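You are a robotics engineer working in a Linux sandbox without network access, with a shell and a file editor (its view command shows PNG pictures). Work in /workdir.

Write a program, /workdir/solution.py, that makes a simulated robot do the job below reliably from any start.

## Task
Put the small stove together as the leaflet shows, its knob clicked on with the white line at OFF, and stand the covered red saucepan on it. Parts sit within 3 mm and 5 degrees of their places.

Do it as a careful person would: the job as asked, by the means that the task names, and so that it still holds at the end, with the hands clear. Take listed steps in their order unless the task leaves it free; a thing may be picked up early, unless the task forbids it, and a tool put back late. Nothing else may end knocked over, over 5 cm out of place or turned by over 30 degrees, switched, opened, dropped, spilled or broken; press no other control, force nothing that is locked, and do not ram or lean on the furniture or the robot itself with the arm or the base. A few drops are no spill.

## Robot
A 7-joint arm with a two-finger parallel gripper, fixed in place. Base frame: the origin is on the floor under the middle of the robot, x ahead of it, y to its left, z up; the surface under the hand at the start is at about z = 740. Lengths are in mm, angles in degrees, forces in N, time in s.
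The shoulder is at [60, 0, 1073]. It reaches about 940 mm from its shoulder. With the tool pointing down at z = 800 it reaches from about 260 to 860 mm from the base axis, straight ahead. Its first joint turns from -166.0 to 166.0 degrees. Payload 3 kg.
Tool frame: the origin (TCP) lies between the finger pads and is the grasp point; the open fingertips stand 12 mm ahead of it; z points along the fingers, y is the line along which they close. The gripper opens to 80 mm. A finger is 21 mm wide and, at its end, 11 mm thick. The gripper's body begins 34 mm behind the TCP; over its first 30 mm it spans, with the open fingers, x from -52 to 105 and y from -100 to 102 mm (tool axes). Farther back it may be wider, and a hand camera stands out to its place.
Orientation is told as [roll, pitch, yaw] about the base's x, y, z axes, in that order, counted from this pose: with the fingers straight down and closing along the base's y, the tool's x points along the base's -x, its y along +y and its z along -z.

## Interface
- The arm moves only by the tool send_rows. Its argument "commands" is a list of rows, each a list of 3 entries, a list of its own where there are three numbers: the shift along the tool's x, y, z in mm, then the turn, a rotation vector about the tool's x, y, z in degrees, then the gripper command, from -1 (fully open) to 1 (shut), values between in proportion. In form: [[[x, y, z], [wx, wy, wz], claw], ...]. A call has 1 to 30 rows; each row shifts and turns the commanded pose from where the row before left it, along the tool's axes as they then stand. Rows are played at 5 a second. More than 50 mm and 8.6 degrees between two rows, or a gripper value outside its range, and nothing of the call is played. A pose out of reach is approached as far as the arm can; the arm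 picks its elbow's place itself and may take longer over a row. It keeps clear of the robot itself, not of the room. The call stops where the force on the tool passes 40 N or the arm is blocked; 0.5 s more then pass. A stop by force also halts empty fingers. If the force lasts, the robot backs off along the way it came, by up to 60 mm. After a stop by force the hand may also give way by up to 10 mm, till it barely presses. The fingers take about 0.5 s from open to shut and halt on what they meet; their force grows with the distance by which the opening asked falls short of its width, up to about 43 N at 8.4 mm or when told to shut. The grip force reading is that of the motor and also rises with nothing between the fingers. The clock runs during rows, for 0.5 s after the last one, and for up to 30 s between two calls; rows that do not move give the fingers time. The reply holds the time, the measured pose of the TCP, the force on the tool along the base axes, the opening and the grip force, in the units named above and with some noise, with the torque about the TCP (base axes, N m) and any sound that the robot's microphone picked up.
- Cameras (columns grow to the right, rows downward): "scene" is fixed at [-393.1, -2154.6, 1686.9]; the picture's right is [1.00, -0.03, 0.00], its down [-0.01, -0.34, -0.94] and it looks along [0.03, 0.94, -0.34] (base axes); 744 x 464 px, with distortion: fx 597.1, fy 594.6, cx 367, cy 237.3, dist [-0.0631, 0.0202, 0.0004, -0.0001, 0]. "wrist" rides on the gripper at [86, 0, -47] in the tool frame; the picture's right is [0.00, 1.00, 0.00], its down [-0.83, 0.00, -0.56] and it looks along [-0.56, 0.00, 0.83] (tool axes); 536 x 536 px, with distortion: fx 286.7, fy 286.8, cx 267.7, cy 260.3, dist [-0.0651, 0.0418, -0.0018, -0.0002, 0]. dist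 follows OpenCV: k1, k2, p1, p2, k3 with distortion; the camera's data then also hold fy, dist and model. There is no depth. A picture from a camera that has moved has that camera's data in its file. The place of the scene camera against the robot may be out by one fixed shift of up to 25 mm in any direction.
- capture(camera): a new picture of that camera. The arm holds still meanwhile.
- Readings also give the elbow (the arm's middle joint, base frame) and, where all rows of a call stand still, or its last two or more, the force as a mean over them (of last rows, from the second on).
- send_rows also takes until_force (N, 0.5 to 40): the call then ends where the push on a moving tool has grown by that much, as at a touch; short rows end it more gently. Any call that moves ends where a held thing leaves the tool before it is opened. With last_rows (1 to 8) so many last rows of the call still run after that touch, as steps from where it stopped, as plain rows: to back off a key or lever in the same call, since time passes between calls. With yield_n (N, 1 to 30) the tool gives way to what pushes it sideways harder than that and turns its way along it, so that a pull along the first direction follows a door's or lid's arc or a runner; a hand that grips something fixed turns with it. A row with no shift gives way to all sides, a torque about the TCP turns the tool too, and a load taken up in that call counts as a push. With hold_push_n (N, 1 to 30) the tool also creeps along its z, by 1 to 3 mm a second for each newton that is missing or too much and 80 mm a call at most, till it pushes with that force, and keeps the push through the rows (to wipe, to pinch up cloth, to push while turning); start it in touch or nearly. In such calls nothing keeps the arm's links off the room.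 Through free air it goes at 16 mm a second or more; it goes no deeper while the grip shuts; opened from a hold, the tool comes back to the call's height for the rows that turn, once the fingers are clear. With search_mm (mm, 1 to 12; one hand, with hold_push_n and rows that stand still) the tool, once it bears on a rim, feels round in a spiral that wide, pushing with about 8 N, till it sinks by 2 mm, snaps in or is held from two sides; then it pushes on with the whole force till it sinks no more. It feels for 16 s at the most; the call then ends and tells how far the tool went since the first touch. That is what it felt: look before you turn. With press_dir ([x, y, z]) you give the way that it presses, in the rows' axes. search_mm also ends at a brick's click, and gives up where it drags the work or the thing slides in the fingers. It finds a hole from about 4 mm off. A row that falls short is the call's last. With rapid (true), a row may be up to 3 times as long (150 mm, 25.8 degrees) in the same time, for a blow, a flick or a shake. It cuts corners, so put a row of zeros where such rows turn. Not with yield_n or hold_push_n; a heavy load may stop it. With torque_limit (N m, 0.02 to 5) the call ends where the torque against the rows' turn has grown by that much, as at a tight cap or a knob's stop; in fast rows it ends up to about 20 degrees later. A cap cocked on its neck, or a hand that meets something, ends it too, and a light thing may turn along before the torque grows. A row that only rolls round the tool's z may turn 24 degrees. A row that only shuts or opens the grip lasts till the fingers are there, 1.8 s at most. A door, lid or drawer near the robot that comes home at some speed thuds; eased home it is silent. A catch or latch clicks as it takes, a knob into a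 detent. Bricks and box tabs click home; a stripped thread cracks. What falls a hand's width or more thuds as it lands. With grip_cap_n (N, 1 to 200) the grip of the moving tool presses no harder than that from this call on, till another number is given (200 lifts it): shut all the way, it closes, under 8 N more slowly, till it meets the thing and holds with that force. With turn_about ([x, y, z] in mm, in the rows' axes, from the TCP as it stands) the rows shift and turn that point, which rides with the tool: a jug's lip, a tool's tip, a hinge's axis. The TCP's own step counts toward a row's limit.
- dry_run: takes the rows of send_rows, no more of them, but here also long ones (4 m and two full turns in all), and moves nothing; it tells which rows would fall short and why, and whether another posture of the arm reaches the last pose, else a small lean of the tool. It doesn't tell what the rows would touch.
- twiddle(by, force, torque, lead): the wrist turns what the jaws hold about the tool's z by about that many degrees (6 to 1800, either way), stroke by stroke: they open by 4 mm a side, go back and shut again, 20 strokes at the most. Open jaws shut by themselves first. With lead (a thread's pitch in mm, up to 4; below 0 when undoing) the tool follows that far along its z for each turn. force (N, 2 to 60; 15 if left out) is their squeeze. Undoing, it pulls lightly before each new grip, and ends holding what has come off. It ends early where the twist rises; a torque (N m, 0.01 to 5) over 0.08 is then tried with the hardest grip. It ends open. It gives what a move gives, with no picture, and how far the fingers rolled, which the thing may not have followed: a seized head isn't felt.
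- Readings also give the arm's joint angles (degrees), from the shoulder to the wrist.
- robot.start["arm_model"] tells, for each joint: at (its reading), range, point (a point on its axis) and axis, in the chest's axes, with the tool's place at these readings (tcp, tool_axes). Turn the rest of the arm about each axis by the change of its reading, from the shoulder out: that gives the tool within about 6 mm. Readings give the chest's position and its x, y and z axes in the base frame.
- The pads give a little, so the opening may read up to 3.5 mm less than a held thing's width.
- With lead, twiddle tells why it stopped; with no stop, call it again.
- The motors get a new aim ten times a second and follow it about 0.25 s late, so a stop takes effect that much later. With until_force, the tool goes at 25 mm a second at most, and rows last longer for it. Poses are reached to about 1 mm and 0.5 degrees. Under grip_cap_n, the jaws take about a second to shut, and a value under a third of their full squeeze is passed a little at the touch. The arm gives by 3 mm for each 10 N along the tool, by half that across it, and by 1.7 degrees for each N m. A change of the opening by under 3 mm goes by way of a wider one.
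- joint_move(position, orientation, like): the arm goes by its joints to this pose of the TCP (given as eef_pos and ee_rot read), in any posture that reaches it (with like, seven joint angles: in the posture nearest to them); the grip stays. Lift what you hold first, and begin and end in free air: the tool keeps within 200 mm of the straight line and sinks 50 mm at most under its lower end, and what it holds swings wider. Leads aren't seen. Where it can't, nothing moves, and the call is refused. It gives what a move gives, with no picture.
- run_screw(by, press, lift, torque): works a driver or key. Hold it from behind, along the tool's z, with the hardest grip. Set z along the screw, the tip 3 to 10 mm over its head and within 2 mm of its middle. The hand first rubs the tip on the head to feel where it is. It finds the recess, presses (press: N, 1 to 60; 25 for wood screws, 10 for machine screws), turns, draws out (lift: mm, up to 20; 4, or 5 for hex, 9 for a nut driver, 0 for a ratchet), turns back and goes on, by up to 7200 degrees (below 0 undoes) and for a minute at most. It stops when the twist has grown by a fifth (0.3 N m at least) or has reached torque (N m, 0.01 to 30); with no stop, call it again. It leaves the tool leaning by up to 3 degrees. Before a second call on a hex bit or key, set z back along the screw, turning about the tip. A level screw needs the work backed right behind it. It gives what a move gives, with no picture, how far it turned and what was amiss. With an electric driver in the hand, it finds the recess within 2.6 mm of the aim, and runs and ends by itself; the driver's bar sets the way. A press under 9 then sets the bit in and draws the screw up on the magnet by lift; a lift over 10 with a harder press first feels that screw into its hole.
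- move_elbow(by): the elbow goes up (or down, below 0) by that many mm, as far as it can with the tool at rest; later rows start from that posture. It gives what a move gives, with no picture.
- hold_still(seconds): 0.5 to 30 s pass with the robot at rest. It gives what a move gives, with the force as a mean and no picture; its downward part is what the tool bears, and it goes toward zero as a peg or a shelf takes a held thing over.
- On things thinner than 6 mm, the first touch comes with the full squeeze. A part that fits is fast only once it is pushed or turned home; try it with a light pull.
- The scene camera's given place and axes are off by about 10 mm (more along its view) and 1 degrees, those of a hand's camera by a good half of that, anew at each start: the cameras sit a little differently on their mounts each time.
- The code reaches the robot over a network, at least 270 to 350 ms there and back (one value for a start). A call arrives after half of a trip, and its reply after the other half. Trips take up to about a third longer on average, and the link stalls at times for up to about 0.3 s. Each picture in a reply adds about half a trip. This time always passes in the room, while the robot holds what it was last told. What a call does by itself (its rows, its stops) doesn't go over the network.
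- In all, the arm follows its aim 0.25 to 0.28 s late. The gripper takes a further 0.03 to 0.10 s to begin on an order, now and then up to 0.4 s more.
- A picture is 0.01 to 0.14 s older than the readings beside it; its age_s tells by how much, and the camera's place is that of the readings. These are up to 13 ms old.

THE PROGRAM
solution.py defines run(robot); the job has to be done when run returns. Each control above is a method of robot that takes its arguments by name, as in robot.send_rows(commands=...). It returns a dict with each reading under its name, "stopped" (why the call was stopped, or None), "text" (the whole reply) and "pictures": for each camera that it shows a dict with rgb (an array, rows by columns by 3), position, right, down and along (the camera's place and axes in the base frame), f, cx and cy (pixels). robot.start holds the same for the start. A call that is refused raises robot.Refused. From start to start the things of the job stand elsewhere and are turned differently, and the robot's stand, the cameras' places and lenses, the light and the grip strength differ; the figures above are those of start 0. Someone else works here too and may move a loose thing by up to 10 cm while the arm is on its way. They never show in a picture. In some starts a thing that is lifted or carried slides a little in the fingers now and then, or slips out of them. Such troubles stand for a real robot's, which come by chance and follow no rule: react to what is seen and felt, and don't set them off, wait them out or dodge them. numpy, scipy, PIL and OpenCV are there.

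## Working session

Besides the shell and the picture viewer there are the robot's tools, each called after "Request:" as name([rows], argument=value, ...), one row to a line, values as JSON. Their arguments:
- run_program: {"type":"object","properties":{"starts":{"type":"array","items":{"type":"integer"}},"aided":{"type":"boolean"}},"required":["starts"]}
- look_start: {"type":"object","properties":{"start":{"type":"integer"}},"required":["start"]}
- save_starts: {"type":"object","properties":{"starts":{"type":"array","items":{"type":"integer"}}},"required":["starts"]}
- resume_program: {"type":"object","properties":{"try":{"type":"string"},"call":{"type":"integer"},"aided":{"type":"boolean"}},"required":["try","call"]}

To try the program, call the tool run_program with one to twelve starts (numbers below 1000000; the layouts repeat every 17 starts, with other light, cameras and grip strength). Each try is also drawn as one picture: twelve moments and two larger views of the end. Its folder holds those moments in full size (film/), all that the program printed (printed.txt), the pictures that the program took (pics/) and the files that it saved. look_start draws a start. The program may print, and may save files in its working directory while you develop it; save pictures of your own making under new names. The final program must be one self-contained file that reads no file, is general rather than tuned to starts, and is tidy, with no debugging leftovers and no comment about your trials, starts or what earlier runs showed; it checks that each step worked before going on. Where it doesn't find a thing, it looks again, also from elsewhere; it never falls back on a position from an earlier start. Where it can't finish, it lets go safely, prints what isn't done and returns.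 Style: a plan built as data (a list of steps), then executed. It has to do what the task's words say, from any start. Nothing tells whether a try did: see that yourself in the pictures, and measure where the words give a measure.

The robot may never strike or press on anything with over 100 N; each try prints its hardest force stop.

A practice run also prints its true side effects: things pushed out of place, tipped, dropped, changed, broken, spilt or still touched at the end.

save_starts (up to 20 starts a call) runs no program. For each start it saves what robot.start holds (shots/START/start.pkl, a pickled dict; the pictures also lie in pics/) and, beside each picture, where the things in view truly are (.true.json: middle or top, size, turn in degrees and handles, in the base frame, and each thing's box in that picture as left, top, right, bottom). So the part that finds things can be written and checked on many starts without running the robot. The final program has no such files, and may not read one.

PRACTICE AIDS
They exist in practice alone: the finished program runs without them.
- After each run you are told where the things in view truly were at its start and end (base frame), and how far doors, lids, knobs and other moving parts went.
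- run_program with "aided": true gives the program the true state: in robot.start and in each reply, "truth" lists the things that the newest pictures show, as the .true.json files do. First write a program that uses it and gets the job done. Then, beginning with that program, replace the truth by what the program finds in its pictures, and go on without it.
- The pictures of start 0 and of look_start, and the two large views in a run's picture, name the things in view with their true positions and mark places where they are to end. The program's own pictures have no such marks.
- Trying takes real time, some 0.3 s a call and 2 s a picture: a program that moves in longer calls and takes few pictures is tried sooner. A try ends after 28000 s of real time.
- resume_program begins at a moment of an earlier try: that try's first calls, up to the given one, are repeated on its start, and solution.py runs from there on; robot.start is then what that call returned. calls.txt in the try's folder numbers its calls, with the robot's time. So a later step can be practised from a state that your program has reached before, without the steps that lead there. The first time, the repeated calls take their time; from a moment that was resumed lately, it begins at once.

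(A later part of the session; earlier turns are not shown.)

```bash
cd /workdir; md5sum solution.py dev/final_054.py; wc -l src/*; cat src/g_job.py
```

```text
59e4a97666caa3fc3da94759c1db3d9a  solution.py
59e4a97666caa3fc3da94759c1db3d9a  dev/final_054.py
  224 src/a_geometry.py
   88 src/b_parts.py
  305 src/c_vision.py
  231 src/d_search.py
  207 src/e_arm.py
  191 src/f_planning.py
  679 src/g_job.py
   15 src/z_run.py
 1940 total


# ---------------------------------------------------------------- the plan

@dataclass(eq=False)
class Step:
    """Puts a part onto something.

    height is that of the seated part above it, depth how far the part slides in on the way there, heading the
    way it is to point in the stove's frame, guided whether its seat centres it, snaps whether it has to be pushed
    home, and inspect whether all that is built is looked over afterwards.
    """
    part: str
    onto: str
    height: float
    depth: float
    heading: float = None
    guided: bool = True
    snaps: bool = False
    inspect: bool = False


PLAN = [
    Step("drip tray", onto="burner tube", height=0.0, depth=22.0),
    Step("burner base", onto="burner tube", height=4.0, depth=18.0),
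    Step("flame ring", onto="burner base", height=24.0, depth=6.0),
    Step("burner cap", onto="flame ring", height=14.0, depth=6.0),
    Step("pan support", onto="drip tray", height=0.0, depth=14.0, heading=45.0),
    Step("knob", onto="spindle", height=2.2, depth=12.0, heading=0.0, snaps=True, inspect=True),
    Step("saucepan", onto="pan support", height=64.0, depth=3.0, heading=70.0, guided=False),
    Step("lid", onto="saucepan", height=62.5, depth=7.0, inspect=True),
]

# Directions from the robot in which to look for the stove.
AZIMUTHS = (70, 20, -30, -70, -5, 45, 105)
# Views as (x, y, heading, tilt, distance) in the stove's frame.
SURVEY = [(20, -350, -60, 12, 400), (0, -300, 0, 34, 400), (20, 0, 0, 34, 430), (0, 300, 0, 34, 400),
          (0, 350, 70, 12, 400), (50, 100, 110, 30, 430), (100, 0, 180, 12, 430), (80, -200, 130, 25, 430)]
CLOSE_SURVEY = [(x, y, towards, tilt, 340) for x, towards, tilt, ys in (
    (-120, 150, 10, (-500, -250, 0, 250, 500)), (150, 10, 15, (500, 250, 0, -250, -500))) for y in ys]
# Views of the burner tube with the tool straight down, as (heading, way ahead, height).
TUBE_VIEWS = [(160, 0, 75), (115, 70, 60), (70, -20, 40), (25, 60, 150), (-20, 0, 75), (-60, -20, 40), (-90, 70, 60)]
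SEARCH_ORDER = ("saucepan", "lid", "pan support", "drip tray", "burner base", "flame ring", "knob", "burner cap")
TOLERANCE = 2.9
AIM = 2.2
ATTEMPTS = 18
HOVER = 130.0
REGRASP_COST = 12.0
PINCH_COST = 16.0
SLIDES = ((1.5, 1.5, 1.5, 1, 1, 1.5), (2.5, 2.5, 2.5, 6, 6, 4), (6, 6, 6, 15, 15, 10), (6, 6, 6, 15, 15, 10))
CLOSE_MATCH = 0.4
GOOD_MATCH = 0.6


# ---------------------------------------------------------------- the job

class Job:
    """Knows where the things are, and has the arm look at them and handle them."""

    def __init__(self, robot):
        self.arm = Arm(robot)
        self.stove = None
        self.fixtures = []
        self.places = {}
        self.last_seen = {}
        self.missed = []
        self.held = None
        self.pressed = None
        self.failed_grasps = []

    # ------------------------------------------------------------ moving about

    def obstacles(self, *without):
        return self.fixtures + [(SHAPES[name], pose) for name, pose in self.places.items() if name not in without]

    def room(self, tool):
        """The free space round the hand, and what it holds, at this pose."""
        points = [finger_points(round(self.arm.opening))]
        if self.held:
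            name, grasp = self.held
            points.append(apply(inverse(grasp.pose), SHAPES[name].surface(8.0)))
        return clearance(np.vstack([apply(tool, np.vstack(points)), hand_points(tool)]), self.obstacles())

    def travel(self, goal):
        """Goes to the goal on the lowest way that is clear."""
        start = self.arm.pose
        needed = min(25.0, self.room(start) - 2, self.room(goal) - 2)
        routes = [[goal]] if apart(start, goal) < 150 else []
        for lift in (0, 40, 80, 140, 220):
            height = max(start[2, 3], goal[2, 3]) + lift
            corners = [shift(z=height - end[2, 3]) @ end for end in (start, goal) if height > end[2, 3] + 5]
            routes.append(corners + [goal])
        for route in routes:
            if all(self.room(pose) >= needed for pose in self.arm.through(route, 20.0)):
                return self.arm.move(*route, stride=30.0 if self.held else 45.0)
        raise OutOfReach("there is no clear way for the hand")

    def go_to(self, goal):
        """Travels to the goal and there, if the hand is empty, sees to it that the arm is in a good posture."""
        with suppress(OutOfReach):
            self.travel(goal)
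        if self.arm.contorted() and not self.held:
            with suppress(OutOfReach):
                self.travel(shift(SHOULDER[0], 0, 1120) @ turn(z=bearing(wrist_of(goal))) @ shift(x=450) @ DOWN)
            if self.arm.pose[2, 3] > 1100:
                self.arm.unwind()
        if apart(self.arm.pose, goal) > 12 or angle_between(self.arm.pose, goal) > 4:
            self.travel(goal)

    def look(self, tool):
        self.go_to(tool)
        return self.arm.picture()

    def look_with(self, tools):
        """Pictures from those of the tool poses that the arm can get to."""
        pictures = []
        for tool in tools:
            with suppress(OutOfReach):
                if self.room(tool) > 20 and self.arm.can_follow(tool):
                    pictures.append(self.look(tool))
        return pictures

    def look_from(self, frame, views):
        return self.look_with([viewpoint(apply(frame, (x, y, 0)), heading(frame) + towards, tilt, distance)
                               for x, y, towards, tilt, distance in views])

    # ------------------------------------------------------------ finding things

    def survey(self):
        """Finds the stove and the parts, looking further round each time that it fails."""
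        self.arm.grip(FULLY_OPEN)
        self.arm.move(shift(z=max(0.0, 1150 - self.arm.pose[2, 3])) @ self.arm.pose)
        for count in range(3, len(AZIMUTHS) + 1, 2):
            if self.attempt(self.find_things, AZIMUTHS[:count]):
                return
        raise Trouble("the stove is not to be seen")

    def find_things(self, azimuths):
        pictures = self.look_from(shift(SHOULDER[0], 0, TABLE),
                                  [(*560 * turn(z=azimuth)[:2, 0], azimuth, 15, 500) for azimuth in azimuths])
        rough = find_board(pictures)
        pictures += self.look_from(rough, SURVEY)
        features = calibrate(pictures, self.arm.mount)
        self.fixtures, self.places = [], {}
        self.set_stove(find_stove(pictures, rough))
        self.fixtures.append(find_leaflet(features, self.stove))
        for name in SEARCH_ORDER:
            self.find_part(name, pictures, self.stove, (270, 600))
        self.sharpen()

    def set_stove(self, stove):
        self.stove = stove
        self.fixtures[:3] = [(box, stove) for box in (STOVE_BODY, STOVE_INLET, WORK_BOARD)]
        self.places.update({"burner tube": stove @ shift(z=DECK), "spindle": stove @ SPINDLE_PLACE})

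    def sharpen(self):
        """Looks at the burner tube from all sides, which tells its place and what is left of the camera's error."""
        tube, top = self.places["burner tube"], UP * TUBE.height
        tools = [tube @ turn(z=yaw) @ shift(ahead, 0, TUBE.height + height) @ DOWN for yaw, ahead, height in TUBE_VIEWS]
        fits = [(picture, fit(TUBE, tube, [picture], (2, 2, 1, 0, 0, 0))) for picture in self.look_with(tools)]
        sightings = [(picture, apply(result.pose, top)) for picture, result in fits if result.score > CLOSE_MATCH]
        if len(sightings) < 3:
            raise Trouble("the burner tube is not where it was seen")
        tube = shift(*recalibrate(sightings, self.arm.mount, apply(tube, top)) - top)
        spindle = tube @ turn(z=heading(self.stove)) @ shift(z=-DECK) @ SPINDLE_PLACE
        pictures = self.look_from(spindle, [(0, 0, towards, 30, 130) for towards in (-60, 30)])
        result = fit(SPINDLE, spindle, pictures, (2, 2, 0.5, 0, 0, 0))
        log("sharpen", result, inverse(spindle) @ result.pose)
        self.set_stove(stove_frame(tube, result.pose if result.score > CLOSE_MATCH else spindle))
        log("stove", self.stove)

    def find_part(self, name, pictures, area, half_size, levels=(-3.0,), may_lie=(False,)):
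        """Searches level areas for a part that stands or, failing that, lies."""
        results = []
        for lies, level in product(may_lie, levels):
            if not any(map(beyond_doubt, results)):
                fits = search(PARTS[name], pictures, area @ shift(z=level), half_size, self.obstacles(), lies)
                results += [result for result in fits if convincing(result) and self.plausible(name, result.pose)]
        if results:
            self.places[name] = max(results, key=merit).pose
            log("found", name, max(results, key=merit), inverse(self.stove) @ self.places[name])

    def plausible(self, name, place):
        """Whether the part can lie at this place, and has not been looked for there in vain time and again."""
        if sum(other == name and apart(place, empty) < 15 for other, empty in self.missed) > 1:
            return False
        return not tumbled(place) if self.on_post(place) else self.gap(name, place) < 16

    def lose(self, name):
        if name in self.places and not self.fast(name):
            self.last_seen[name] = self.places.pop(name)
            self.missed.append((name, self.last_seen[name]))

    def find_again(self, step):
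        """Looks for a part round the place where it was seen last, and then everywhere."""
        name = step.part
        levels = (-3.0, DECK + 2, self.seats(step)[0][2, 3] - BOARD)
        self.arm.grip(FULLY_OPEN)
        if name in self.last_seen:
            area = shift(*self.last_seen[name][:2, 3], BOARD) @ turn(z=heading(self.stove))
            pictures = self.look_from(area, [(0, 0, -20, 25, 380), (0, 0, 70, 15, 380), (0, 0, 160, 20, 380)])
            self.find_part(name, pictures, area, (170, 170), levels, (False, True))
        for views in (CLOSE_SURVEY, SURVEY):
            if name not in self.places:
                self.find_part(name, self.look_from(self.stove, views), self.stove, (350, 700), levels, (False, True))
        if name not in self.places:
            self.missed.clear()
        elif name in GIRTHS and not self.on_post(self.places[name]):
            self.look_closely(name)
        if name not in self.places:
            raise Trouble(f"the {name} is not to be seen")

    def look_closely(self, name):
        """Tells from near by which way up a small part lies on the ground."""
        part, place, screens = PARTS[name], self.places[name], self.obstacles(name)
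        spot = apply(place, UP * part.shape.top / 2)
        spot[2] = self.ground(spot)
        pictures = self.look_from(shift(*spot) @ turn(z=heading(self.stove)),
                                  [(0, 0, towards, 30, 200) for towards in (-70, 10, 90, 170)])
        if len(pictures) > 1:
            results = [identify(part, guess, pictures, screens) for guess in (shift(*spot), place)]
            results += identify_fallen(part, spot, pictures, screens)
            best = max(results, key=lambda result: merit(result) / (1 + (self.gap(name, result.pose) / 4) ** 2))
            log("closely", name, len(pictures), best, round(lean(best.pose)), round(self.gap(name, best.pose), 1), "upright", results[0], round(self.gap(name, results[0].pose), 1))
            self.places[name] = best.pose
            if not borne_out(best):
                self.lose(name)

    def ground(self, points):
        """The height of the stove's deck, the board or the table under the points."""
        local = apply(inverse(self.stove), points)
        return np.max([np.where(box.excess(local)[:2].max(0) < 0, BOARD + box.high[2], TABLE)
                       for box in (STOVE_BODY, WORK_BOARD)], axis=0)

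    def gap(self, name, place):
        """How far a part at this place would hover over the ground, or be sunk into it."""
        points = apply(place, SHAPES[name].surface(3.0))
        return abs((points[:, 2] - np.minimum(self.ground(points), self.ground(place[:3, 3]) + 6)).min())

    def on_post(self, place):
        return any(np.hypot(*(place - self.places[post])[:2, 3]) < reach
                   for post, reach in (("burner tube", 40), ("spindle", 15)))

    def measure(self, name, guess, pictures, spread):
        """The pose of a part that is expected near the guess; None if the last picture belies that.

        Unless the pictures speak against it, the part stands level and, if it is loose, on the ground.
        """
        part, screens = PARTS[name], self.obstacles(name)
        if part.shape is PAN:
            guess = headed(part, guess, pictures, screens, 0.22)
        result = examine(part, guess, pictures[-1:], spread, screens)
        if result.points >= 30 and not borne_out(result):
            log("  measure", name, "last only", result, inverse(guess) @ result.pose)
            return None
        if len(pictures) > 1:
            joint = examine(part, result.pose, pictures, spread, screens)
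            result, pictures = (joint, pictures) if joint.score > 0.8 * result.score else (result, pictures[-1:])
        if not tumbled(result.pose):
            level = levelled(part.shape, result.pose)
            sight = apply(level, UP * part.shape.height) - pictures[-1].eye
            drop = self.ground(level[:3, 3]) - level[2, 3]
            loose = abs(drop) < 4 and not self.on_post(level)
            level = shift(*loose * drop * sight / sight[2]) @ level
            standing = examine(part, level, pictures, (1.5, 1.5, 0.2 if loose else 1, 0, 0, 4), screens)
            result = max(standing, result, key=merit)
        log("  measure", name, len(pictures), result, inverse(guess) @ result.pose, round(lean(result.pose), 1))
        return result.pose if result.score > 0.3 else None

    def remeasure(self, name, pictures, tilt, least_points):
        """Measures anew a thing that should not have moved, provided that enough of it shows.  Returns the fit."""
        spreads = ((1.2, 1.2, 0.7, tilt, tilt, 1.5), (4, 4, 4 * tilt, 6 * tilt, 6 * tilt, 8))
        result = fit_widening(SHAPES[name], self.places[name], pictures, spreads, self.obstacles(name))
        log("  remeasure", name, result, inverse(self.places[name]) @ result.pose)
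        if result.points > least_points and result.score > CLOSE_MATCH:
            self.places[name] = result.pose
        return result

    # ------------------------------------------------------------ choosing grasps and places

    def true_seat(self, step):
        """Where the step's part sits on a stove that is put together without any play."""
        below = next((self.true_seat(other) for other in PLAN if other.part == step.onto), self.places.get(step.onto))
< truncated lines 296-392 >
...   return None

    # ------------------------------------------------------------ handling

    def still_suits(self, name, grasp, expected):
        """Whether a grasp that was chosen for the expected pose of a part suits the pose last measured."""
        place, others = self.places[name], self.obstacles(name)
        return (apart(place, expected) < 5 and angle_between(place, expected) < 8 and stretch(grasp.tool(place)) < 716.5
                and way_room(grasp, place, others) > min(2.5, way_room(grasp, expected, others) - 1))

    def hover(self, step):
        """Brings the hand over the step's part, choosing the grasp anew while closer looks speak against it.

        Returns the grasp and the pictures taken.
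        """
        name, pictures = step.part, []
        self.arm.grip(FULLY_OPEN)
        for _ in range(4):
            grasp, expected = self.choose_grasp(step), self.places[name]
            pictures.append(self.look(grasp.tool(expected, HOVER)))
            shape, spread, screens = SHAPES[name], (3, 3, 1.5, 4, 4, 6), self.obstacles(name)
            doubtful = shape is KNOB or fit(shape, expected, pictures[-1:], spread, screens).score < GOOD_MATCH
            if doubtful and not tumbled(expected):
                self.places[name] = identify(PARTS[name], expected, pictures[-1:], screens).pose
            place = self.confirm(name, pictures, spread)
            if self.still_suits(name, grasp, expected):
                self.arm.move(grasp.tool(place, 55), stride=12.0)
                pictures.append(self.arm.picture())
                tool = grasp.tool(self.confirm(name, pictures, (2, 2, 1.5, 4, 4, 4)))
                log("  wrist room", round(clearance(apply(tool @ self.arm.wrist, WRIST), screens), 1))
                if clearance(apply(tool @ self.arm.wrist, WRIST), screens) < WRIST_ROOM:
                    self.failed_grasps.append((tool, True))
                elif self.still_suits(name, grasp, expected):
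                    return grasp, pictures
        raise Trouble(f"the hand has no room at the {name}")

    def approach(self, step):
        """Brings the open fingers round the step's part, checking on the way that it is still there."""
        name, arm = step.part, self.arm
        if name not in self.places:
            self.find_again(step)
        grasp, pictures = self.hover(step)
        place = self.places[name]
        arm.grip(grasp.opening)
        with suppress(Trouble):
            for back, stride, force in ((25, 5.0, 8), (0, 2.5, 5)):
                if not arm.leaning:
                    arm.move(grasp.tool(place, back), stride=stride, until_force=force)
                    arm.settle(grasp.tool(place, back), until_force=force)
        log("  at grasp", arm.leaning, inverse(grasp.tool(place)) @ arm.pose)
        if arm.leaning or apart(arm.pose, grasp.tool(place)) > 3:
            self.failed_grasps.append((grasp.tool(place), arm.leaning))
            raise Trouble(f"the hand met something on its way to the {name}")
        self.confirm(name, pictures + [arm.picture()], (1.5, 1.5, 1, 2, 2, 2))
        return grasp

    def confirm(self, name, pictures, spread):
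        place = self.measure(name, self.places[name], pictures, spread)
        if place is None:
            self.lose(name)
            raise Trouble(f"the {name} is not where it was")
        self.places[name] = place
        return place

    def pick(self, step):
        name, arm = step.part, self.arm
        grasp = self.approach(step)
        tool = arm.pose
        arm.grip(0)
        log("  gripped", arm.opening, arm.force, inverse(tool) @ arm.pose)
        if not grasp.fits(arm.opening):
            self.failed_grasps.append((tool, False))
            raise Trouble(f"the fingers did not close on the {name}")
        self.held = (name, replace(grasp, pose=inverse(self.places.pop(name)) @ tool))
        arm.move(shift(z=25) @ tool, stride=5.0)
        arm.move(shift(z=HOVER) @ tool, stride=25.0)
        self.look_at_held()

    def look_at_held(self, strict=True):
        """Takes a picture and sees in it whether the part has shifted in the fingers.  If strict, it has to show."""
        name, grasp = self.held
        if not grasp.fits(self.arm.opening):
            raise Trouble(f"the {name} has left the fingers")
        picture = self.arm.picture()
        guess, spots = picture.tool @ inverse(grasp.pose), SHAPES[name].surface(8.0)
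        result = fit_widening(SHAPES[name], guess, [picture], SLIDES, self.obstacles())
        result.colour = colour_match(PARTS[name], result.pose, [picture], ())
        log("  held", name, result, inverse(guess) @ result.pose)
        before, after = (picture.project(apply(pose, spots)) for pose in (guess, result.pose))
        slid = np.linalg.norm(after - before, axis=1)[picture.shows(before)].mean()
        if borne_out(result) or result.score > (0.46 if slid > 3 else 0.36):
            if slid > (3.0 if name in PINCHES else 1.0):
                self.held = (name, replace(grasp, pose=inverse(result.pose) @ picture.tool))
            picture.carried = [(SHAPES[name], result.pose)]
        elif strict and grasp.firm:
            raise Trouble(f"the {name} is not in the fingers as it was")
        return picture

    def over(self, place, height):
        return shift(z=height) @ place @ self.held[1].pose

    def lower(self, place, depth):
        """Lowers the held part into a place until it touches down."""
        self.arm.move(self.over(place, depth + 6), stride=5.0, until_force=6)
        self.look_at_held(strict=False)
        self.arm.settle(self.over(place, depth + 6))
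        stopped = self.arm.follow([self.over(place, -6)], 1.2, until_force=4)
        log("  down", stopped and stopped[:18], self.arm.force, inverse(place) @ self.arm.pose @ inverse(self.held[1].pose))
        if not stopped and self.height_over(place) > 2:
            raise OutOfReach("the arm fell short of a place")

    def height_over(self, place):
        return (self.arm.pose - self.over(place, 0))[2, 3]

    def press_home(self, step, seat):
        """Pushes the held part on until it is heard to click.

        Where it bears on a rim, the hand feels for the spindle.  Only after that is it tried a little turned.
        """
        arm = self.arm
        self.pressed, arm.latched = step.part, False
        for angle in (0, 0, 0, 3, -3, 6, -6):
            place = seat @ turn(z=angle)
            self.lower(place, step.depth)
            if self.height_over(place) > 4:
                arm.feel_for_hole()
                log("  felt", arm.latched, arm.force, inverse(seat) @ arm.pose @ inverse(self.held[1].pose))
                if self.height_over(place) < 0.75 * step.depth:
                    name, grasp = self.held
                    on_spindle = shift(z=self.height_over(place)) @ place
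                    self.held = (name, replace(grasp, pose=inverse(on_spindle) @ arm.pose))
            for force in (10, 13, 16, 20):
                if not arm.latched and self.height_over(place) < 5.5:
                    arm.follow([self.over(place, -8)], 0.7, until_force=force)
                    log("  press", arm.latched, arm.force, inverse(seat) @ arm.pose @ inverse(self.held[1].pose))
            if arm.latched:
                return
            if not self.held[1].fits(arm.opening):
                break
        raise Trouble(f"the {step.part} did not click on")

    def set_in(self, step, seat):
        """Lowers the held part onto its seat.

        A guided part is shifted a little if it comes down on a rim.  Another is lowered anew if the hand has drifted.
        """
        for number, offset in enumerate((np.zeros(3), *1.4 * step.guided * around(4))):
            self.lower(shift(*offset) @ seat, step.depth)
            if not self.held[1].fits(self.arm.opening):
                raise Trouble(f"the {step.part} has left the fingers")
            drift = np.hypot(*(self.arm.pose @ inverse(self.held[1].pose) - seat)[:2, 3])
            if abs(self.height_over(seat)) < 3.5 and (step.guided or drift < 0.9 + 0.3 * number):
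                return
        raise Trouble(f"the {step.part} did not go into its place")

    def let_go(self):
        """Opens the fingers, draws back and measures where the part has come to lie."""
        (name, grasp), arm = self.held, self.arm
        place = self.places[name] = arm.pose @ inverse(grasp.pose)
        self.held = None
        arm.grip(min(grasp.opening, grasp.width + 10))
        arm.move(grasp.tool(place, 25), stride=5.0)
        arm.move(grasp.tool(place, 55), stride=15.0)
        arm.grip(FULLY_OPEN)
        if lean(place) > 15:
            return self.lose(name)
        pictures = [arm.picture(), self.look(grasp.tool(place, HOVER))]
        if not grasp.firm:
            self.places[name] = identify(PARTS[name], upright(place), pictures, self.obstacles(name)).pose
        self.confirm(name, pictures, (2, 2, 2, 3, 3, 3))

    def set_aside(self):
        """Puts the held part down at a free place, as upright as the grasp allows."""
        name, grasp = self.held
        slant = lean(grasp.pose @ DOWN)
        angles = [0] if grasp.firm else np.arange(max(0, slant - 60), slant + 1, 5)
        place = self.choose_place([tipped(name, free, grasp, angle)
                                   for free in self.free_places(name) for angle in angles])
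        if place is None:
            raise Trouble(f"there is no room to put the {name} down")
        log("aside", name, place, round(lean(place)), round(lean(grasp.tool(place) @ DOWN)))
        self.travel(self.over(place, 60))
        self.lower(place, 20)
        self.let_go()

    def put_on(self, step):
        arm = self.arm
        seat = self.choose_place(self.seats(step), PINCH_COST) if self.held[1].firm else None
        if seat is None:
            return self.set_aside()
        aside = unit(self.over(seat, 0)[:3, 0] * [1, 1, 0])
        pictures = []
        for back, height in ((50, 70), (20, 35)):
            view = self.over(seat, step.depth + height)
            self.go_to(shift(*-aside * back) @ view if arm.can_follow(shift(*-aside * back) @ view) else view)
            pictures.append(self.look_at_held())
        self.remeasure(step.onto, pictures, 0.3, 60)
        if any(other.part == step.onto and not self.sits(other, TOLERANCE) for other in PLAN):
            raise Trouble(f"the {step.onto} has shifted")
        seat = shift(*self.seats(step)[0][:3, 3] - seat[:3, 3]) @ seat
        (self.press_home if step.snaps else self.set_in)(step, seat)
        self.let_go()
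        log("  seated", inverse(self.true_seat(step)) @ self.places[step.part])

    def recover(self):
        """After a mishap, gets the hand into free air and takes stock of what it holds."""
        arm = self.arm
        if self.held and not self.held[1].fits(arm.opening):
            name, grasp = self.held
            print(f"The {name} has slipped out of the fingers.")
            self.last_seen[name] = arm.pose @ inverse(grasp.pose)
            self.held = None
        if not self.held:
            arm.grip(arm.opening + 10)
        if self.room(arm.pose) < 35:
            if arm.follow([shift(z=25) @ arm.pose], 5.0, until_force=15) and self.held:
                with suppress(Trouble):
                    self.let_go()
            arm.follow([shift(z=45) @ arm.pose], 15.0)

    # ------------------------------------------------------------ carrying out the plan

    def on_burner(self, name):
        return name in self.places and np.hypot(*(self.places[name] - self.stove)[:2, 3]) < 40

    def inspect(self):
        """Looks over what is built, from three sides."""
        built = [name for name in PARTS if name in self.places and (self.on_burner(name) or self.fast(name))]
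        if self.held or not built:
            return
        self.arm.grip(FULLY_OPEN)
        top = max(self.places[name][2, 3] + SHAPES[name].top for name in built)
        pictures = self.look_from(shift(z=top - BOARD - 30) @ self.stove,
                                  [(-40, -25, towards, 38, 240) for towards in (100, 20, -70)])
        for name in reversed(built):
            result = self.remeasure(name, pictures, 1.0, 120)
            if result.points > 120 and result.score < 0.25:
                self.lose(name)

    def fetch_out(self, step):
        """Moves the step's part to a free place."""
        if not self.held:
            self.pick(step)
        self.set_aside()

    def advance(self, step, tries):
        """Makes one try at the step, or first takes off a part that covers its place."""
        covers = [other for other in PLAN[PLAN.index(step) + 1:] if self.on_burner(other.part) and not step.snaps]
        if self.held and (self.held[0] != step.part or tries % 3 == 0):
            self.set_aside()
        elif covers:
            self.fetch_out(covers[-1])
        else:
            if not self.held:
                self.pick(step)
            self.put_on(step)
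            if step.inspect:
                self.inspect()

    def attempt(self, action, *arguments):
        """Runs the action and tidies up after a mishap.  Returns whether it went through."""
        try:
            action(*arguments)
            return True
        except Trouble as trouble:
            log(f"SETBACK {trouble}")
            print(f"Setback: {trouble}.")
            with suppress(Trouble):
                self.recover()
                self.inspect()
            return False

    def carry_out(self, plan):
        """Always works at the first step that is not done."""
        for step in plan:
            if step.part in PINCHES and step.part in self.places and self.gets_shut_in(step):
                any(self.attempt(self.fetch_out, step) for _ in range(3))
        tries, done = Counter(), set()
        while True:
            done = {step for step in plan if self.sits(step, TOLERANCE if step in done or tries[step] > 4 else AIM)}
            done |= {step for step in plan if self.fast(step.part) and tries[step] > 7}
            step = next((step for step in plan if step not in done), None)
            if step is None:
                return
            if tries[step] == ATTEMPTS:
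                raise Trouble(f"the {step.part} could not be put in its place")
            tries[step] += 1
            log("STEP", step.part, tries[step])
            self.attempt(self.advance, step, tries[step])

    def withdraw(self):
        """Puts down what is still held and takes the hand well clear."""
        if self.held:
            self.attempt(self.set_aside)
        with suppress(Trouble):
            if self.held:
                self.arm.follow([shift(z=TABLE - self.arm.pose[2, 3]) @ self.arm.pose], 4.0, until_force=4)
                self.let_go()
        with suppress(Trouble):
            self.arm.follow([shift(z=max(0.0, 1120 - self.arm.pose[2, 3])) @ self.arm.pose], 25.0)
```

```bash
cd /workdir; cat src/e_arm.py; cat src/z_run.py
```

```text
# ---------------------------------------------------------------- the arm

SHOULDER = np.array([60.0, 0.0, 1073.0])
UPPER_ARM, FOREARM, WRIST_OFFSET, HAND_LENGTH = 327.0, 393.0, 88.0, 207.0
DOWN = turn(y=180)
FULLY_OPEN = 80.0
FINGERTIP = 12.0


def wrist_of(tool):
    return apply(tool, [0, 0, -HAND_LENGTH]) - SHOULDER


def forearm_dip(span):
    """How much more steeply the forearm points down than the line from the shoulder to a wrist this far off."""
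    return 12 + np.degrees(np.arccos(min(1.0, (span ** 2 + FOREARM ** 2 - UPPER_ARM ** 2) / (2 * span * FOREARM))))


def wrist_frame(tool, swing):
    """Where the arm's wrist lies, with the elbow swung off the top by an angle.  y is the axis of the sixth joint."""
    hub = forearm = wrist_of(tool)
    for _ in range(4):
        axis = unit(np.cross(forearm, tool[:3, 2]))
        centre = hub + WRIST_OFFSET * np.cross(axis, tool[:3, 2])
        dip = forearm_dip(np.linalg.norm(centre))
        forearm = apply(turn(*unit(centre) * swing) @ turn(*unit(np.cross(UP, centre)) * dip), centre)
    along = unit(forearm - axis * (forearm @ axis))
    frame = shift(*centre + SHOULDER)
    frame[:3, :3] = np.c_[np.cross(axis, along), axis, along]
    return frame


def attitude(tool):
    """The tool's lean from straight down, as a rotation vector, and its yaw within the last joint's range."""
    level = tool @ DOWN
    swing = unit(np.cross(UP, level[:3, 2])) * lean(level)
    middle = bearing(wrist_of(tool)) + 45
    return swing, middle + wrap(heading(turn(*-swing) @ level) - middle)


def stretch(tool):
    wrist = wrist_of(tool)
    along = wrist @ tool[:3, 2]
    return np.hypot(np.linalg.norm(wrist - along * tool[:3, 2]) - WRIST_OFFSET, along)


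def twist(tool):
    """How far the last joint is from the middle of its range."""
    return abs(attitude(tool)[1] - bearing(wrist_of(tool)) - 45)


def wrist_bend(tool):
    """How much more steeply the tool points down than the forearm.  Below zero the wrist flips over."""
    wrist = wrist_of(tool)
    outward = unit(wrist * [1, 1, 0])
    tool_dip, wrist_dip = (bearing([way @ outward, -way[2]]) for way in (tool[:3, 2], wrist))
    return tool_dip - wrist_dip - forearm_dip(stretch(tool))


def reachable(tool):
    return stretch(tool) < 716 and twist(tool) < 155 and np.hypot(*wrist_of(tool)[:2]) > 230


def course(start, end, stride):
    """The poses on the way from start to end, at most a stride apart, setting off and arriving gently.

    Where the arm can do it, the tool's lean turns with its yaw, which keeps a held thing level.
    """
    (swing_a, yaw_a), (swing_b, yaw_b) = attitude(start), attitude(end)
    own_a, own_b = apply(turn(z=-yaw_a), swing_a), apply(turn(z=-yaw_b), swing_b)
    turning = np.hypot(max(np.linalg.norm(swing_b - swing_a), np.linalg.norm(own_b - own_a)), yaw_b - yaw_a)
    count = int(max(apart(start, end) / stride, turning / 7.2)) + 1
    steps = np.ones(count) if stride < 10 or count < 2 else np.r_[1 / 3, 2 / 3, np.ones(count - 1), 2 / 3, 1 / 3]
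    stages = [(t, shift(*start[:3, 3] + t * (end - start)[:3, 3]), turn(z=yaw_a + t * (yaw_b - yaw_a)))
              for t in np.cumsum(steps) / steps.sum()]
    level = [place @ yaw @ turn(*own_a + t * (own_b - own_a)) @ DOWN for t, place, yaw in stages]
    if all(reachable(pose) and stretch(pose) < max(700, stretch(start), stretch(end)) + 1 for pose in level):
        return level
    return [place @ turn(*swing_a + t * (swing_b - swing_a)) @ yaw @ DOWN for t, place, yaw in stages]


def viewpoint(target, towards, tilt, distance):
    """The tool pose from which the camera looks at the target, along a heading and a tilt off straight down."""
    tool = shift(*target) @ turn(z=towards) @ turn(y=-tilt) @ shift(z=distance) @ turn(x=180) @ turn(z=-90)
    tool = tool @ inverse(Picture.STATED_MOUNT)
    for _ in range(80):
        if stretch(tool) > 700:
            tool = shift(*-5 * unit(wrist_of(tool))) @ tool
    return tool


class Arm:
    def __init__(self, robot):
        self.robot = robot
        self.mount = Mount()
        self.bias = np.eye(4)
        self.latched = False
        self.read(robot.start)
        self.aim = self.reading
        self.claw = float(np.clip(1 - self.opening / 40, -1, 1))

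    @property
    def pose(self):
        """The tool's pose, reckoned as the pictures reckon it."""
        return self.reading @ self.bias

    @property
    def wrist(self):
        """Where the wrist lies in the tool frame, by the joints' readings."""
        return shift(z=-HAND_LENGTH) @ turn(z=-self.joints[6]) @ shift(x=WRIST_OFFSET) @ turn(y=-self.joints[5])

    def call(self, control, **arguments):
        try:
            return getattr(self.robot, control)(**arguments)
        except self.robot.Refused as refusal:
            raise Trouble(f"the robot refused: {refusal}") from refusal

    def read(self, reply):
        self.reading = shift(*reply["eef_pos"])
        self.reading[:3, :3] = Rotation.from_euler("xyz", reply["ee_rot"], degrees=True).as_matrix() @ DOWN[:3, :3]
        self.opening = reply["grip_width"]
        log(); self.force = np.array(reply["contact_force"], float)
        self.leaning = "leant on" in reply["text"] or "was blocked" in reply["text"]
        self.joints = reply["joint angles"]
        for sound in re.findall("snap|click|pop", str(reply.get("heard", ""))):
            self.latched = sound != "pop"
        return reply

    def rows(self, poses):
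        """The rows that lead from the present aim through these poses."""
        aims = [self.aim] + [pose @ inverse(self.bias) for pose in poses]
        changes = [inverse(a) @ b for a, b in zip(aims, aims[1:])]
        return [[change[:3, 3].tolist(), rotation_vector(change).tolist(), self.claw] for change in changes]

    def through(self, goals, stride):
        return [pose for a, b in zip([self.aim @ self.bias, *goals], goals) for pose in course(a, b, stride)]

    def play(self, poses, **options):
        """Goes through the poses, one a row.  Returns why the arm was stopped, or None.

        The arm comes to rest a little off its aim, so the aim is reckoned from both the rows and the readings.
        """
        for first in range(0, len(poses), 30):
            some = poses[first:first + 30]
            stopped = self.read(self.call("send_rows", commands=self.rows(some), **options))["stopped"]
            aim = some[-1] @ inverse(self.bias)
            miss = inverse(aim) @ self.reading
            share = 1.0 if stopped or apart(aim, self.reading) > 5 else 0.35
            self.aim = aim @ shift(*share * miss[:3, 3]) @ turn(*share * rotation_vector(miss))
            if stopped:
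                return stopped
        return None

    def follow(self, goals, stride, **options):
        return self.play(self.through(goals, stride), **options)

    def can_follow(self, *goals):
        legs = [course(a, b, 40.0) for a, b in zip([self.aim @ self.bias, *goals], goals)]
        every = sum(map(len, legs)) // (30 - len(legs)) + 1
        poses = [pose for leg in legs for pose in leg[::-every][::-1]]
        reply = self.call("dry_run", commands=self.rows(poses))
        log("  dry", len(poses), reply["text"]) if reply.get("would fall short") else None
        return not reply.get("would fall short")

    def move(self, *goals, stride=40.0, **options):
        stopped = self.follow(goals, stride, **options)
        if stopped:
            raise Trouble(f"the arm was {stopped.partition(';')[0]}")
        if apart(self.pose, goals[-1]) > 12 or angle_between(self.pose, goals[-1]) > 4:
            raise OutOfReach("the arm fell short of a pose")

    def settle(self, goal, **options):
        """Moves to the goal and takes out what is left of the arm's error."""
        for _ in range(2):
            if not self.leaning and (apart(self.pose, goal) > 1.1 or angle_between(self.pose, goal) > 1.0):
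                self.move(goal, stride=8.0, **options)
                log("    settle", inverse(goal) @ self.pose)

    def contorted(self):
        """Whether the shoulder joints have wound up against each other, which costs reach and precision."""
        return abs(self.joints[2]) > 65

    def unwind(self):
        """Takes the posture with the elbow on top.  The tool comes back to its pose, but needs room meanwhile."""
        azimuth = bearing(wrist_of(self.reading))
        angles = Rotation.from_matrix((self.reading @ DOWN)[:3, :3]).as_euler("xyz", degrees=True)
        self.read(self.call("joint_move", position=self.reading[:3, 3].tolist(), orientation=angles.tolist(),
                            like=[float(azimuth), -5, 0, 115, 0, 70, float(azimuth - attitude(self.reading)[1])]))
        self.aim = self.reading
        log("  unwound", self.joints)

    def feel_for_hole(self):
        """Feels round with the held thing, which bears on a rim, until it sinks."""
        self.play([self.pose] * 2, hold_push_n=8, search_mm=5, press_dir=(-self.reading[2, :3]).tolist())
        self.aim = self.reading

    def grip(self, opening, **options):
        self.claw = float(np.clip(1 - opening / 40, -1, 1))
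        self.play([self.aim @ self.bias], **options)

    def picture(self):
        data = self.call("capture", camera="wrist")["pictures"]["wrist"]
        picture = Picture(data, self.opening, self.mount)
        self.bias = inverse(self.reading) @ picture.tool
        return picture


def run(robot):
    job = Job(robot)
    try:
        job.survey()
        job.carry_out(PLAN)
    except Exception as trouble:
        print(f"Stopped: {trouble}.")
    job.withdraw()
    left = [step.part for step in PLAN if job.stove is None or not job.sits(step, TOLERANCE)]
    if left:
        print(f"Not in place: {', '.join(left)}.")
    else:
        print("The stove is put together and the covered saucepan stands on it.")
```

```bash
cd /workdir; sed -n 268,375p src/g_job.py; cat src/f_planning.py
```

```text
        return result.pose if result.score > 0.3 else None

    def remeasure(self, name, pictures, tilt, least_points):
        """Measures anew a thing that should not have moved, provided that enough of it shows.  Returns the fit."""
        spreads = ((1.2, 1.2, 0.7, tilt, tilt, 1.5), (4, 4, 4 * tilt, 6 * tilt, 6 * tilt, 8))
        result = fit_widening(SHAPES[name], self.places[name], pictures, spreads, self.obstacles(name))
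        log("  remeasure", name, result, inverse(self.places[name]) @ result.pose)
        if result.points > least_points and result.score > CLOSE_MATCH:
            self.places[name] = result.pose
        return result

    # ------------------------------------------------------------ choosing grasps and places

    def true_seat(self, step):
        """Where the step's part sits on a stove that is put together without any play."""
        below = next((self.true_seat(other) for other in PLAN if other.part == step.onto), self.places.get(step.onto))
        return shift(*below[:3, 3] + UP * step.height) @ turn(z=heading(self.stove) + (step.heading or 0.0))

    def seats(self, step):
        """The poses in which to put the step's part: on what is below it, drawn towards its true seat."""
        seat = self.true_seat(step)
        offset = (self.places.get(step.onto, seat)[:3, 3] - seat[:3, 3]) * [1, 1, 0]
        seat = shift(*offset - unit(offset) * min(0.8, np.linalg.norm(offset) / 2)) @ seat
        return [seat @ turn(z=yaw) for yaw in np.arange(0, 360, SHAPES[step.part].period or 15)]

    def fast(self, name):
        """Whether the part has been heard to click on, and not to pop off since."""
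        return name == self.pressed and self.arm.latched

    def sits(self, step, within):
        """Whether the part was in its place when it was last measured."""
        if step.part not in self.places or step.onto not in self.places or step.snaps != self.fast(step.part):
            return False
        place, period = self.places[step.part], SHAPES[step.part].period
        error = inverse(self.true_seat(step)) @ place
        off = max(np.hypot(*error[:2, 3]), np.hypot(*(place - self.places[step.onto])[:2, 3]))
        twisted = abs(wrap(heading(error), period)) if period else 0.0
        return max(off, abs(error[2, 3])) < within and max(lean(error), twisted) < within * 5 / 3

    def free_places(self, name):
        """Poses in which a part would stand clear of all else: on the board or, if it is small, on the stove's deck."""
        shape, others = SHAPES[name], self.obstacles(name)

        def space(spot):
            gaps = [apart(spot, pose) - SHAPES[other].span for other, pose in self.places.items()]
            from_stove = STOVE_BODY.distance(apply(inverse(self.stove), spot[:3, 3]))
            return min(from_stove, *gaps, 130) - 0.02 * stretch(spot @ DOWN)

        spots = [self.stove @ shift(x, y) for x in range(-170, 71, 30) for y in range(-360, 361, 30)
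                 if max(abs(x + 30) - 185, abs(y) - 420) < -shape.radius - 15]
        spots = sorted(spots, key=space)[-6:] + [self.stove @ shift(-122, y, DECK) for y in (20, 85) if name in PINCHES]
        places = [spot @ turn(z=yaw) for spot in spots for yaw in range(0, 360, 30)]
        return [place for place in places if clearance(apply(shift(z=15) @ place, shape.surface(10.0)), others) > 10]

    def suitable(self, name, places, grasp):
        """Yields (cost, place) for the places where a part can be put down from this grasp, the best first."""
        others = self.obstacles(name)
        return ranked(places, lambda place: (lean(place) / 12) ** 2 + strain(grasp.tool(place)),
                      lambda place: crowding(shift(z=2) @ grasp.tool(place), grasp.width + 6, others),
                      lambda place: 0.0 if grasp.firm or way_room(grasp, place, others) > 3 else np.inf)

    def grasp_options(self, step):
        """Yields (cost, grasp) for the ways to take hold of the step's part, the best first."""
        name = step.part
        place, others, seats = self.places[name], self.obstacles(name), self.seats(step)

        def own_cost(grasp):
            return grasp.cost + strain(grasp.tool(place)) + discouragement(grasp.tool(place), self.failed_grasps)

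        def room_cost(grasp):
            return crowding(grasp.tool(place), grasp.opening, others)

        def way_cost(grasp):
            clear = reachable(grasp.tool(place, HOVER)) and way_room(grasp, place, others) > LEAST_ROOM
            return 0.0 if clear else np.inf

        def seat_cost(grasp):
            return min(REGRASP_COST, next(self.suitable(name, seats if grasp.firm else [], grasp), [np.inf])[0])

        fallen, costly = name in GIRTHS and tumbled(place), []
        choices = righting_grasps(name, place) if fallen else GRASPS[name]
        for cost, grasp in islice(ranked(choices, own_cost, room_cost, way_cost, seat_cost), 30):
            if cost < PINCH_COST or fallen:
                yield cost, grasp
            else:
                costly.append((cost, grasp))
        if name in PINCHES and not fallen:
            costly += [(PINCH_COST + own_cost(grasp) + room_cost(grasp) + way_cost(grasp), grasp)
                       for grasp in pinches(name, place, others, self.failed_grasps)]
        yield from sorted((option for option in costly if option[0] < np.inf), key=lambda option: option[0])

    def choose_grasp(self, step):
        place = self.places[step.part]
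        for _, grasp in self.grasp_options(step):
            if self.arm.can_follow(grasp.tool(place, HOVER), grasp.tool(place)):
                log("grasp", step.part, round(_, 2), place @ grasp.pose @ DOWN, grasp.width, grasp.firm)
                return grasp
        raise Trouble(f"the hand cannot get at the {step.part}")

    def gets_shut_in(self, step):
        """Whether the parts of the earlier steps, once built up, leave the hand too little room at this one."""
        later = copy(self)
        later.places = {**self.places, **{other.part: self.true_seat(other) for other in PLAN[:PLAN.index(step)]}}
        cost = next(later.grasp_options(step), [np.inf])[0]
        return cost > PINCH_COST and next(self.grasp_options(step), [np.inf])[0] < cost - 2

    def choose_place(self, places, most=np.inf):
        """The best of the places for the held part that the arm can get to; None if there is none."""


# ---------------------------------------------------------------- grasps and free space

LEAST_ROOM = 1.0
WRIST_ROOM = 8.0


def drum(sections, count):
    """Points on circles of (y, radius) round the y axis."""
    return np.vstack([around(count)[:, [0, 2, 1]] * radius + (0, y, 0) for y, radius in sections])


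GRIPPER_SECTIONS = [(y, np.sqrt((53 if y > 0 else 51) ** 2 - max(0, abs(y) - 60) ** 2)) for y in range(-105, 106, 10)]
HAND = np.vstack([
    Box((-31, 31), (-102, 102), (-105, -34)).surface(10.0), Box((32, 105), (-15, 15), (-85, -46)).surface(10.0),
    Box((-52, -31), (-17, 17), (-85, -44)).surface(10.0), Box((-50, 50), (-50, 50), (-280, -105)).surface(25.0),
    drum(GRIPPER_SECTIONS, 32) - UP * 77])
WRIST = np.vstack([
    drum([(-55, 30), (-45, 52), (-15, 52), (15, 52), (45, 54), (70, 56), (95, 57), (115, 56), (134, 46)], 16),
    Box((-28, 28), (60, 120), (-160, -50)).surface(30.0)])


def hand_points(tool):
    """Points on the hand and on the wrist, wherever the elbow may have drifted to."""
    return np.vstack([apply(tool, HAND)] + [apply(wrist_frame(tool, swing), WRIST) for swing in (-25, 0, 25)])


@cache
def finger_points(opening):
    return np.vstack([box.surface(4.0) for box in finger_boxes(opening)])


def clearance(points, obstacles):
    """The least distance of the points from the table and the obstacles, counted up to 40 mm."""
    least = np.minimum(40.0, points[:, 2].min() - TABLE)
    for shape, pose in obstacles:
        local = pose[:3, :3].T @ (points - pose[:3, 3]).T
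        if isinstance(shape, Shape):
            local = local[:, abs(local).max(0) < max(shape.span, shape.top) + least]
        if local.size:
            least = np.minimum(least, shape.distance(local.T).min())
    return least


def ranked(choices, *costs):
    """Yields (total cost, choice), the cheapest first.  A cost is worked out only once it matters."""
    heap = [(0.0, 0, number) for number in range(len(choices))]
    while heap:
        total, stage, number = heappop(heap)
        if stage == len(costs):
            yield total, choices[number]
        elif (total := total + costs[stage](choices[number])) < np.inf:
            heappush(heap, (total, stage + 1, number))


def strain(tool):
    """What it costs to be near the arm's limits; infinite beyond them."""
    length, roll, radius, bend = stretch(tool), twist(tool) / 150, np.hypot(*wrist_of(tool)[:2]), wrist_bend(tool)
    if not reachable(tool) or radius < 290 or bend < -25:
        return np.inf
    reach = max(0.0, (length - 680) / 20, 2 * (length - 706), (330 - radius) / 10)
    return reach + roll ** 4 + 0.1 * roll + max(0.0, -5 - bend)


def crowding(tool, opening, obstacles):
    """What the nearness of obstacles costs; infinite where the hand does not fit."""
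    fingers = clearance(apply(shift(z=1.5) @ tool, finger_points(round(opening))), obstacles)
    hand = clearance(hand_points(tool), obstacles) if fingers > 0.8 else 0.0
    return np.inf if hand < LEAST_ROOM else max(0.0, 6 - fingers) ** 2 / 8 + max(0.0, 60 / hand - 3)


def discouragement(tool, failures):
    """What it costs to come near the (tool pose, whether the arm itself was in the way) of grasps that failed."""
    cost = 0.0
    for failed, obstructed in failures:
        if np.linalg.norm(wrist_of(tool) - wrist_of(failed)) < 25:
            cost += 100.0 if obstructed else 1.5
        if apart(tool, failed) < 15 and angle_between(tool, failed) < 25:
            cost += 3.0
    return cost


@dataclass(eq=False)
class Grasp:
    """The tool's pose in a part's frame, the way out of it, the width that it holds and the opening it comes with.

    A grasp that is not firm may turn the part in the fingers.  It only serves to fetch the part out of a tight spot.
    """
    pose: np.ndarray
    way_out: np.ndarray
    width: float
    opening: float
    cost: float
    firm: bool = True

    def fits(self, opening):
        """Whether the shut fingers stand as far apart as they do on the part."""
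        return max(0.6, self.width - 6 if self.firm else 5) < opening < self.width + 3.5

    def tool(self, place, back=0.0):
        """The tool's pose at the part, or drawn back from it: along the way out at first, then straight up."""
        first = min(back, 25.0)
        return shift(z=back - first) @ place @ shift(*self.way_out * first) @ self.pose


def grasps(spot, yaws, width, opening, tilts=(0, 10, -10, 20, -20, 30, 38, 46), cost=0.0, base=np.eye(4)):
    """Grasps whose pads reach down to a spot, turned about the upright there and tilted about their closing line."""
    frame = base @ shift(*spot)
    return [Grasp(frame @ turn(z=yaw) @ shift(z=FINGERTIP / np.cos(np.radians(tilt))) @ turn(y=tilt) @ DOWN,
                  base[:3, 2], width, opening, cost + (tilt / 20) ** 2 * (2 if tilt < 0 else 1))
            for yaw in yaws for tilt in tilts]


ALL_ROUND = range(0, 360, 10)
GRASPS = {
    "drip tray": [grasp for yaw in ALL_ROUND
                  for grasp in grasps((0, 0, 0), (90, 270), 2.6, 11, (0,),
                                      base=turn(z=yaw) @ shift(71.6, 0, 8) @ turn(y=24))],
    "burner base": grasps((0, 0, 15), ALL_ROUND, 58, 78) + grasps((0, 0, 21), ALL_ROUND, 58, 72, cost=1.5),
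    "flame ring": grasps((0, 0, 7.5), ALL_ROUND, 58, 78) + grasps((0, 0, 8.5), range(0, 360, 5), 58, 70, cost=1.5),
    "burner cap": grasps((0, 0, 7.5), ALL_ROUND, 32.4, 50),
    "pan support": [grasp for yaw in (0, 90, 180, 270) for facing, cost in ((180, 0.0), (0, 2.0))
                    for grasp in grasps((46, 0, 51), (facing,), 4.4, 22, cost=cost, base=turn(z=yaw))],
    "knob": (grasps((0, 0, 18.5), (0, 180), 11, 28) + grasps((0, 0, 18.5), (90, 270), 28.8, 44, cost=1.0)
             + [replace(grasp, firm=False) for grasp in grasps((0, 0, 4), ALL_ROUND, 31.6, 48)]),
    "saucepan": [grasp for yaw in range(80, 281, 20)
                 for grasp in grasps((0, 0, 0), (90, 270), 4.8, 20, (0, 10), abs(yaw - 180) / 100,
                                     base=turn(z=yaw) @ shift(58.2, 0, 46) @ turn(y=3.4))],
    "lid": grasps((0, 0, 23), ALL_ROUND, 25.2, 46),
}

# The width of each small part, and the lowest and highest that the pads may reach down to on it.
PINCHES = {"burner base": (58, 15, 24), "flame ring": (58, 7, 11), "burner cap": (32.4, 6, 10), "knob": (31, 18, 24)}
# The height of the middle of each small part's widest band.
GIRTHS = {"burner base": 25.0, "flame ring": 11.0, "burner cap": 9.7, "knob": 7.3}


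def way_room(grasp, place, obstacles):
    """The least free space round the hand on its way out of a grasp."""
    return clearance(np.vstack([hand_points(grasp.tool(place, back)) for back in (0, 12, 25, 50)]), obstacles)


def pinches(name, place, obstacles, failures):
    """Grasps of a small part, askew and off its middle, that leave the hand most room: one for each quarter turn."""
    width, lowest, highest = PINCHES[name]

    def grasp_of(yaw, tilt, roll, along, across, height):
        sag = 0.45 * width * abs(np.sin(np.radians(roll)))
        base = turn(z=yaw) @ shift(z=height - sag) @ turn(x=roll) @ shift(along, across)
        cost = (roll / 12) ** 2 + (along / 5) ** 2 + (across / 6) ** 2 + ((height - lowest) / 3) ** 2
        grasp, = grasps((0, 0, 0), (0,), width, min(FULLY_OPEN, width + 11 + 2 * abs(across)), (tilt,), cost, base)
        return replace(grasp, way_out=place[2, :3], firm=False)

    def tightness(x):
        grasp = grasp_of(*x)
        tool = grasp.tool(place)
        room = min(14.0, 3 * (715 - stretch(tool)), 155 - twist(tool))
        if room > -30:
            fingers = clearance(apply(tool, finger_points(round(grasp.opening))), obstacles)
            room = min(room, 3 * fingers, clearance(apply(tool, HAND), obstacles))
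        effort = grasp.cost + max(0.0, (stretch(tool) - 700) / 6) ** 2 + discouragement(tool, failures)
        return effort - room - 5 * min(room, 4.0)

    bounds = [(-30, 52), (-32, 32), (-6, 6), (-7, 7), (lowest, highest)]
    return [grasp_of(*differential_evolution(tightness, [(yaw, yaw + 90), *bounds], popsize=10, maxiter=35,
                                             polish=False, seed=RANDOM).x) for yaw in (0, 90, 180, 270)]


def righting_grasps(name, place):
    """Grasps across a small part that has fallen over.  They lean towards its top, so that the hand can turn it up.

    Just over the ground the hand can lean by 55 degrees with its camera on top, and by 28 with it below.
    A part that lies upside down is first turned onto its side.
    """
    width, middle = 2 * SHAPES[name].radius, apply(place, UP * GIRTHS[name])
    bearings = range(0, 360, 30) if lean(place) > 160 else [bearing(place[:3, 2])]
    needed = lean(place) - (90 if lean(place) > 150 else 30)
    options = []
    for towards, tilt, lift, (facing, beyond) in product(bearings, range(0, 56, 5), (0, 3.5, 7), ((0, 28), (180, 55))):
        leaning = shift(*middle + UP * lift) @ turn(z=towards) @ turn(y=tilt)
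        tool = leaning @ shift(z=FINGERTIP - 5) @ turn(z=facing) @ DOWN
        pose, cost = inverse(place) @ tool, max(0.0, needed - tilt - beyond) * 0.7 + (tilt / 40) ** 2 + lift / 2
        options.append(Grasp(pose, -pose[:3, 2], width, min(FULLY_OPEN, width + 16), cost, firm=False))
    return options


def tipped(name, place, grasp, angle):
    """The place with the part tipped, so that the hand that holds it is nearer to upright by the angle."""
    spot, axis = place[:3, 3], unit(np.cross(UP, grasp.tool(place)[:3, 2]))
    return resting(SHAPES[name], shift(*spot) @ turn(*axis * angle) @ shift(*-spot) @ place, spot[2])
```

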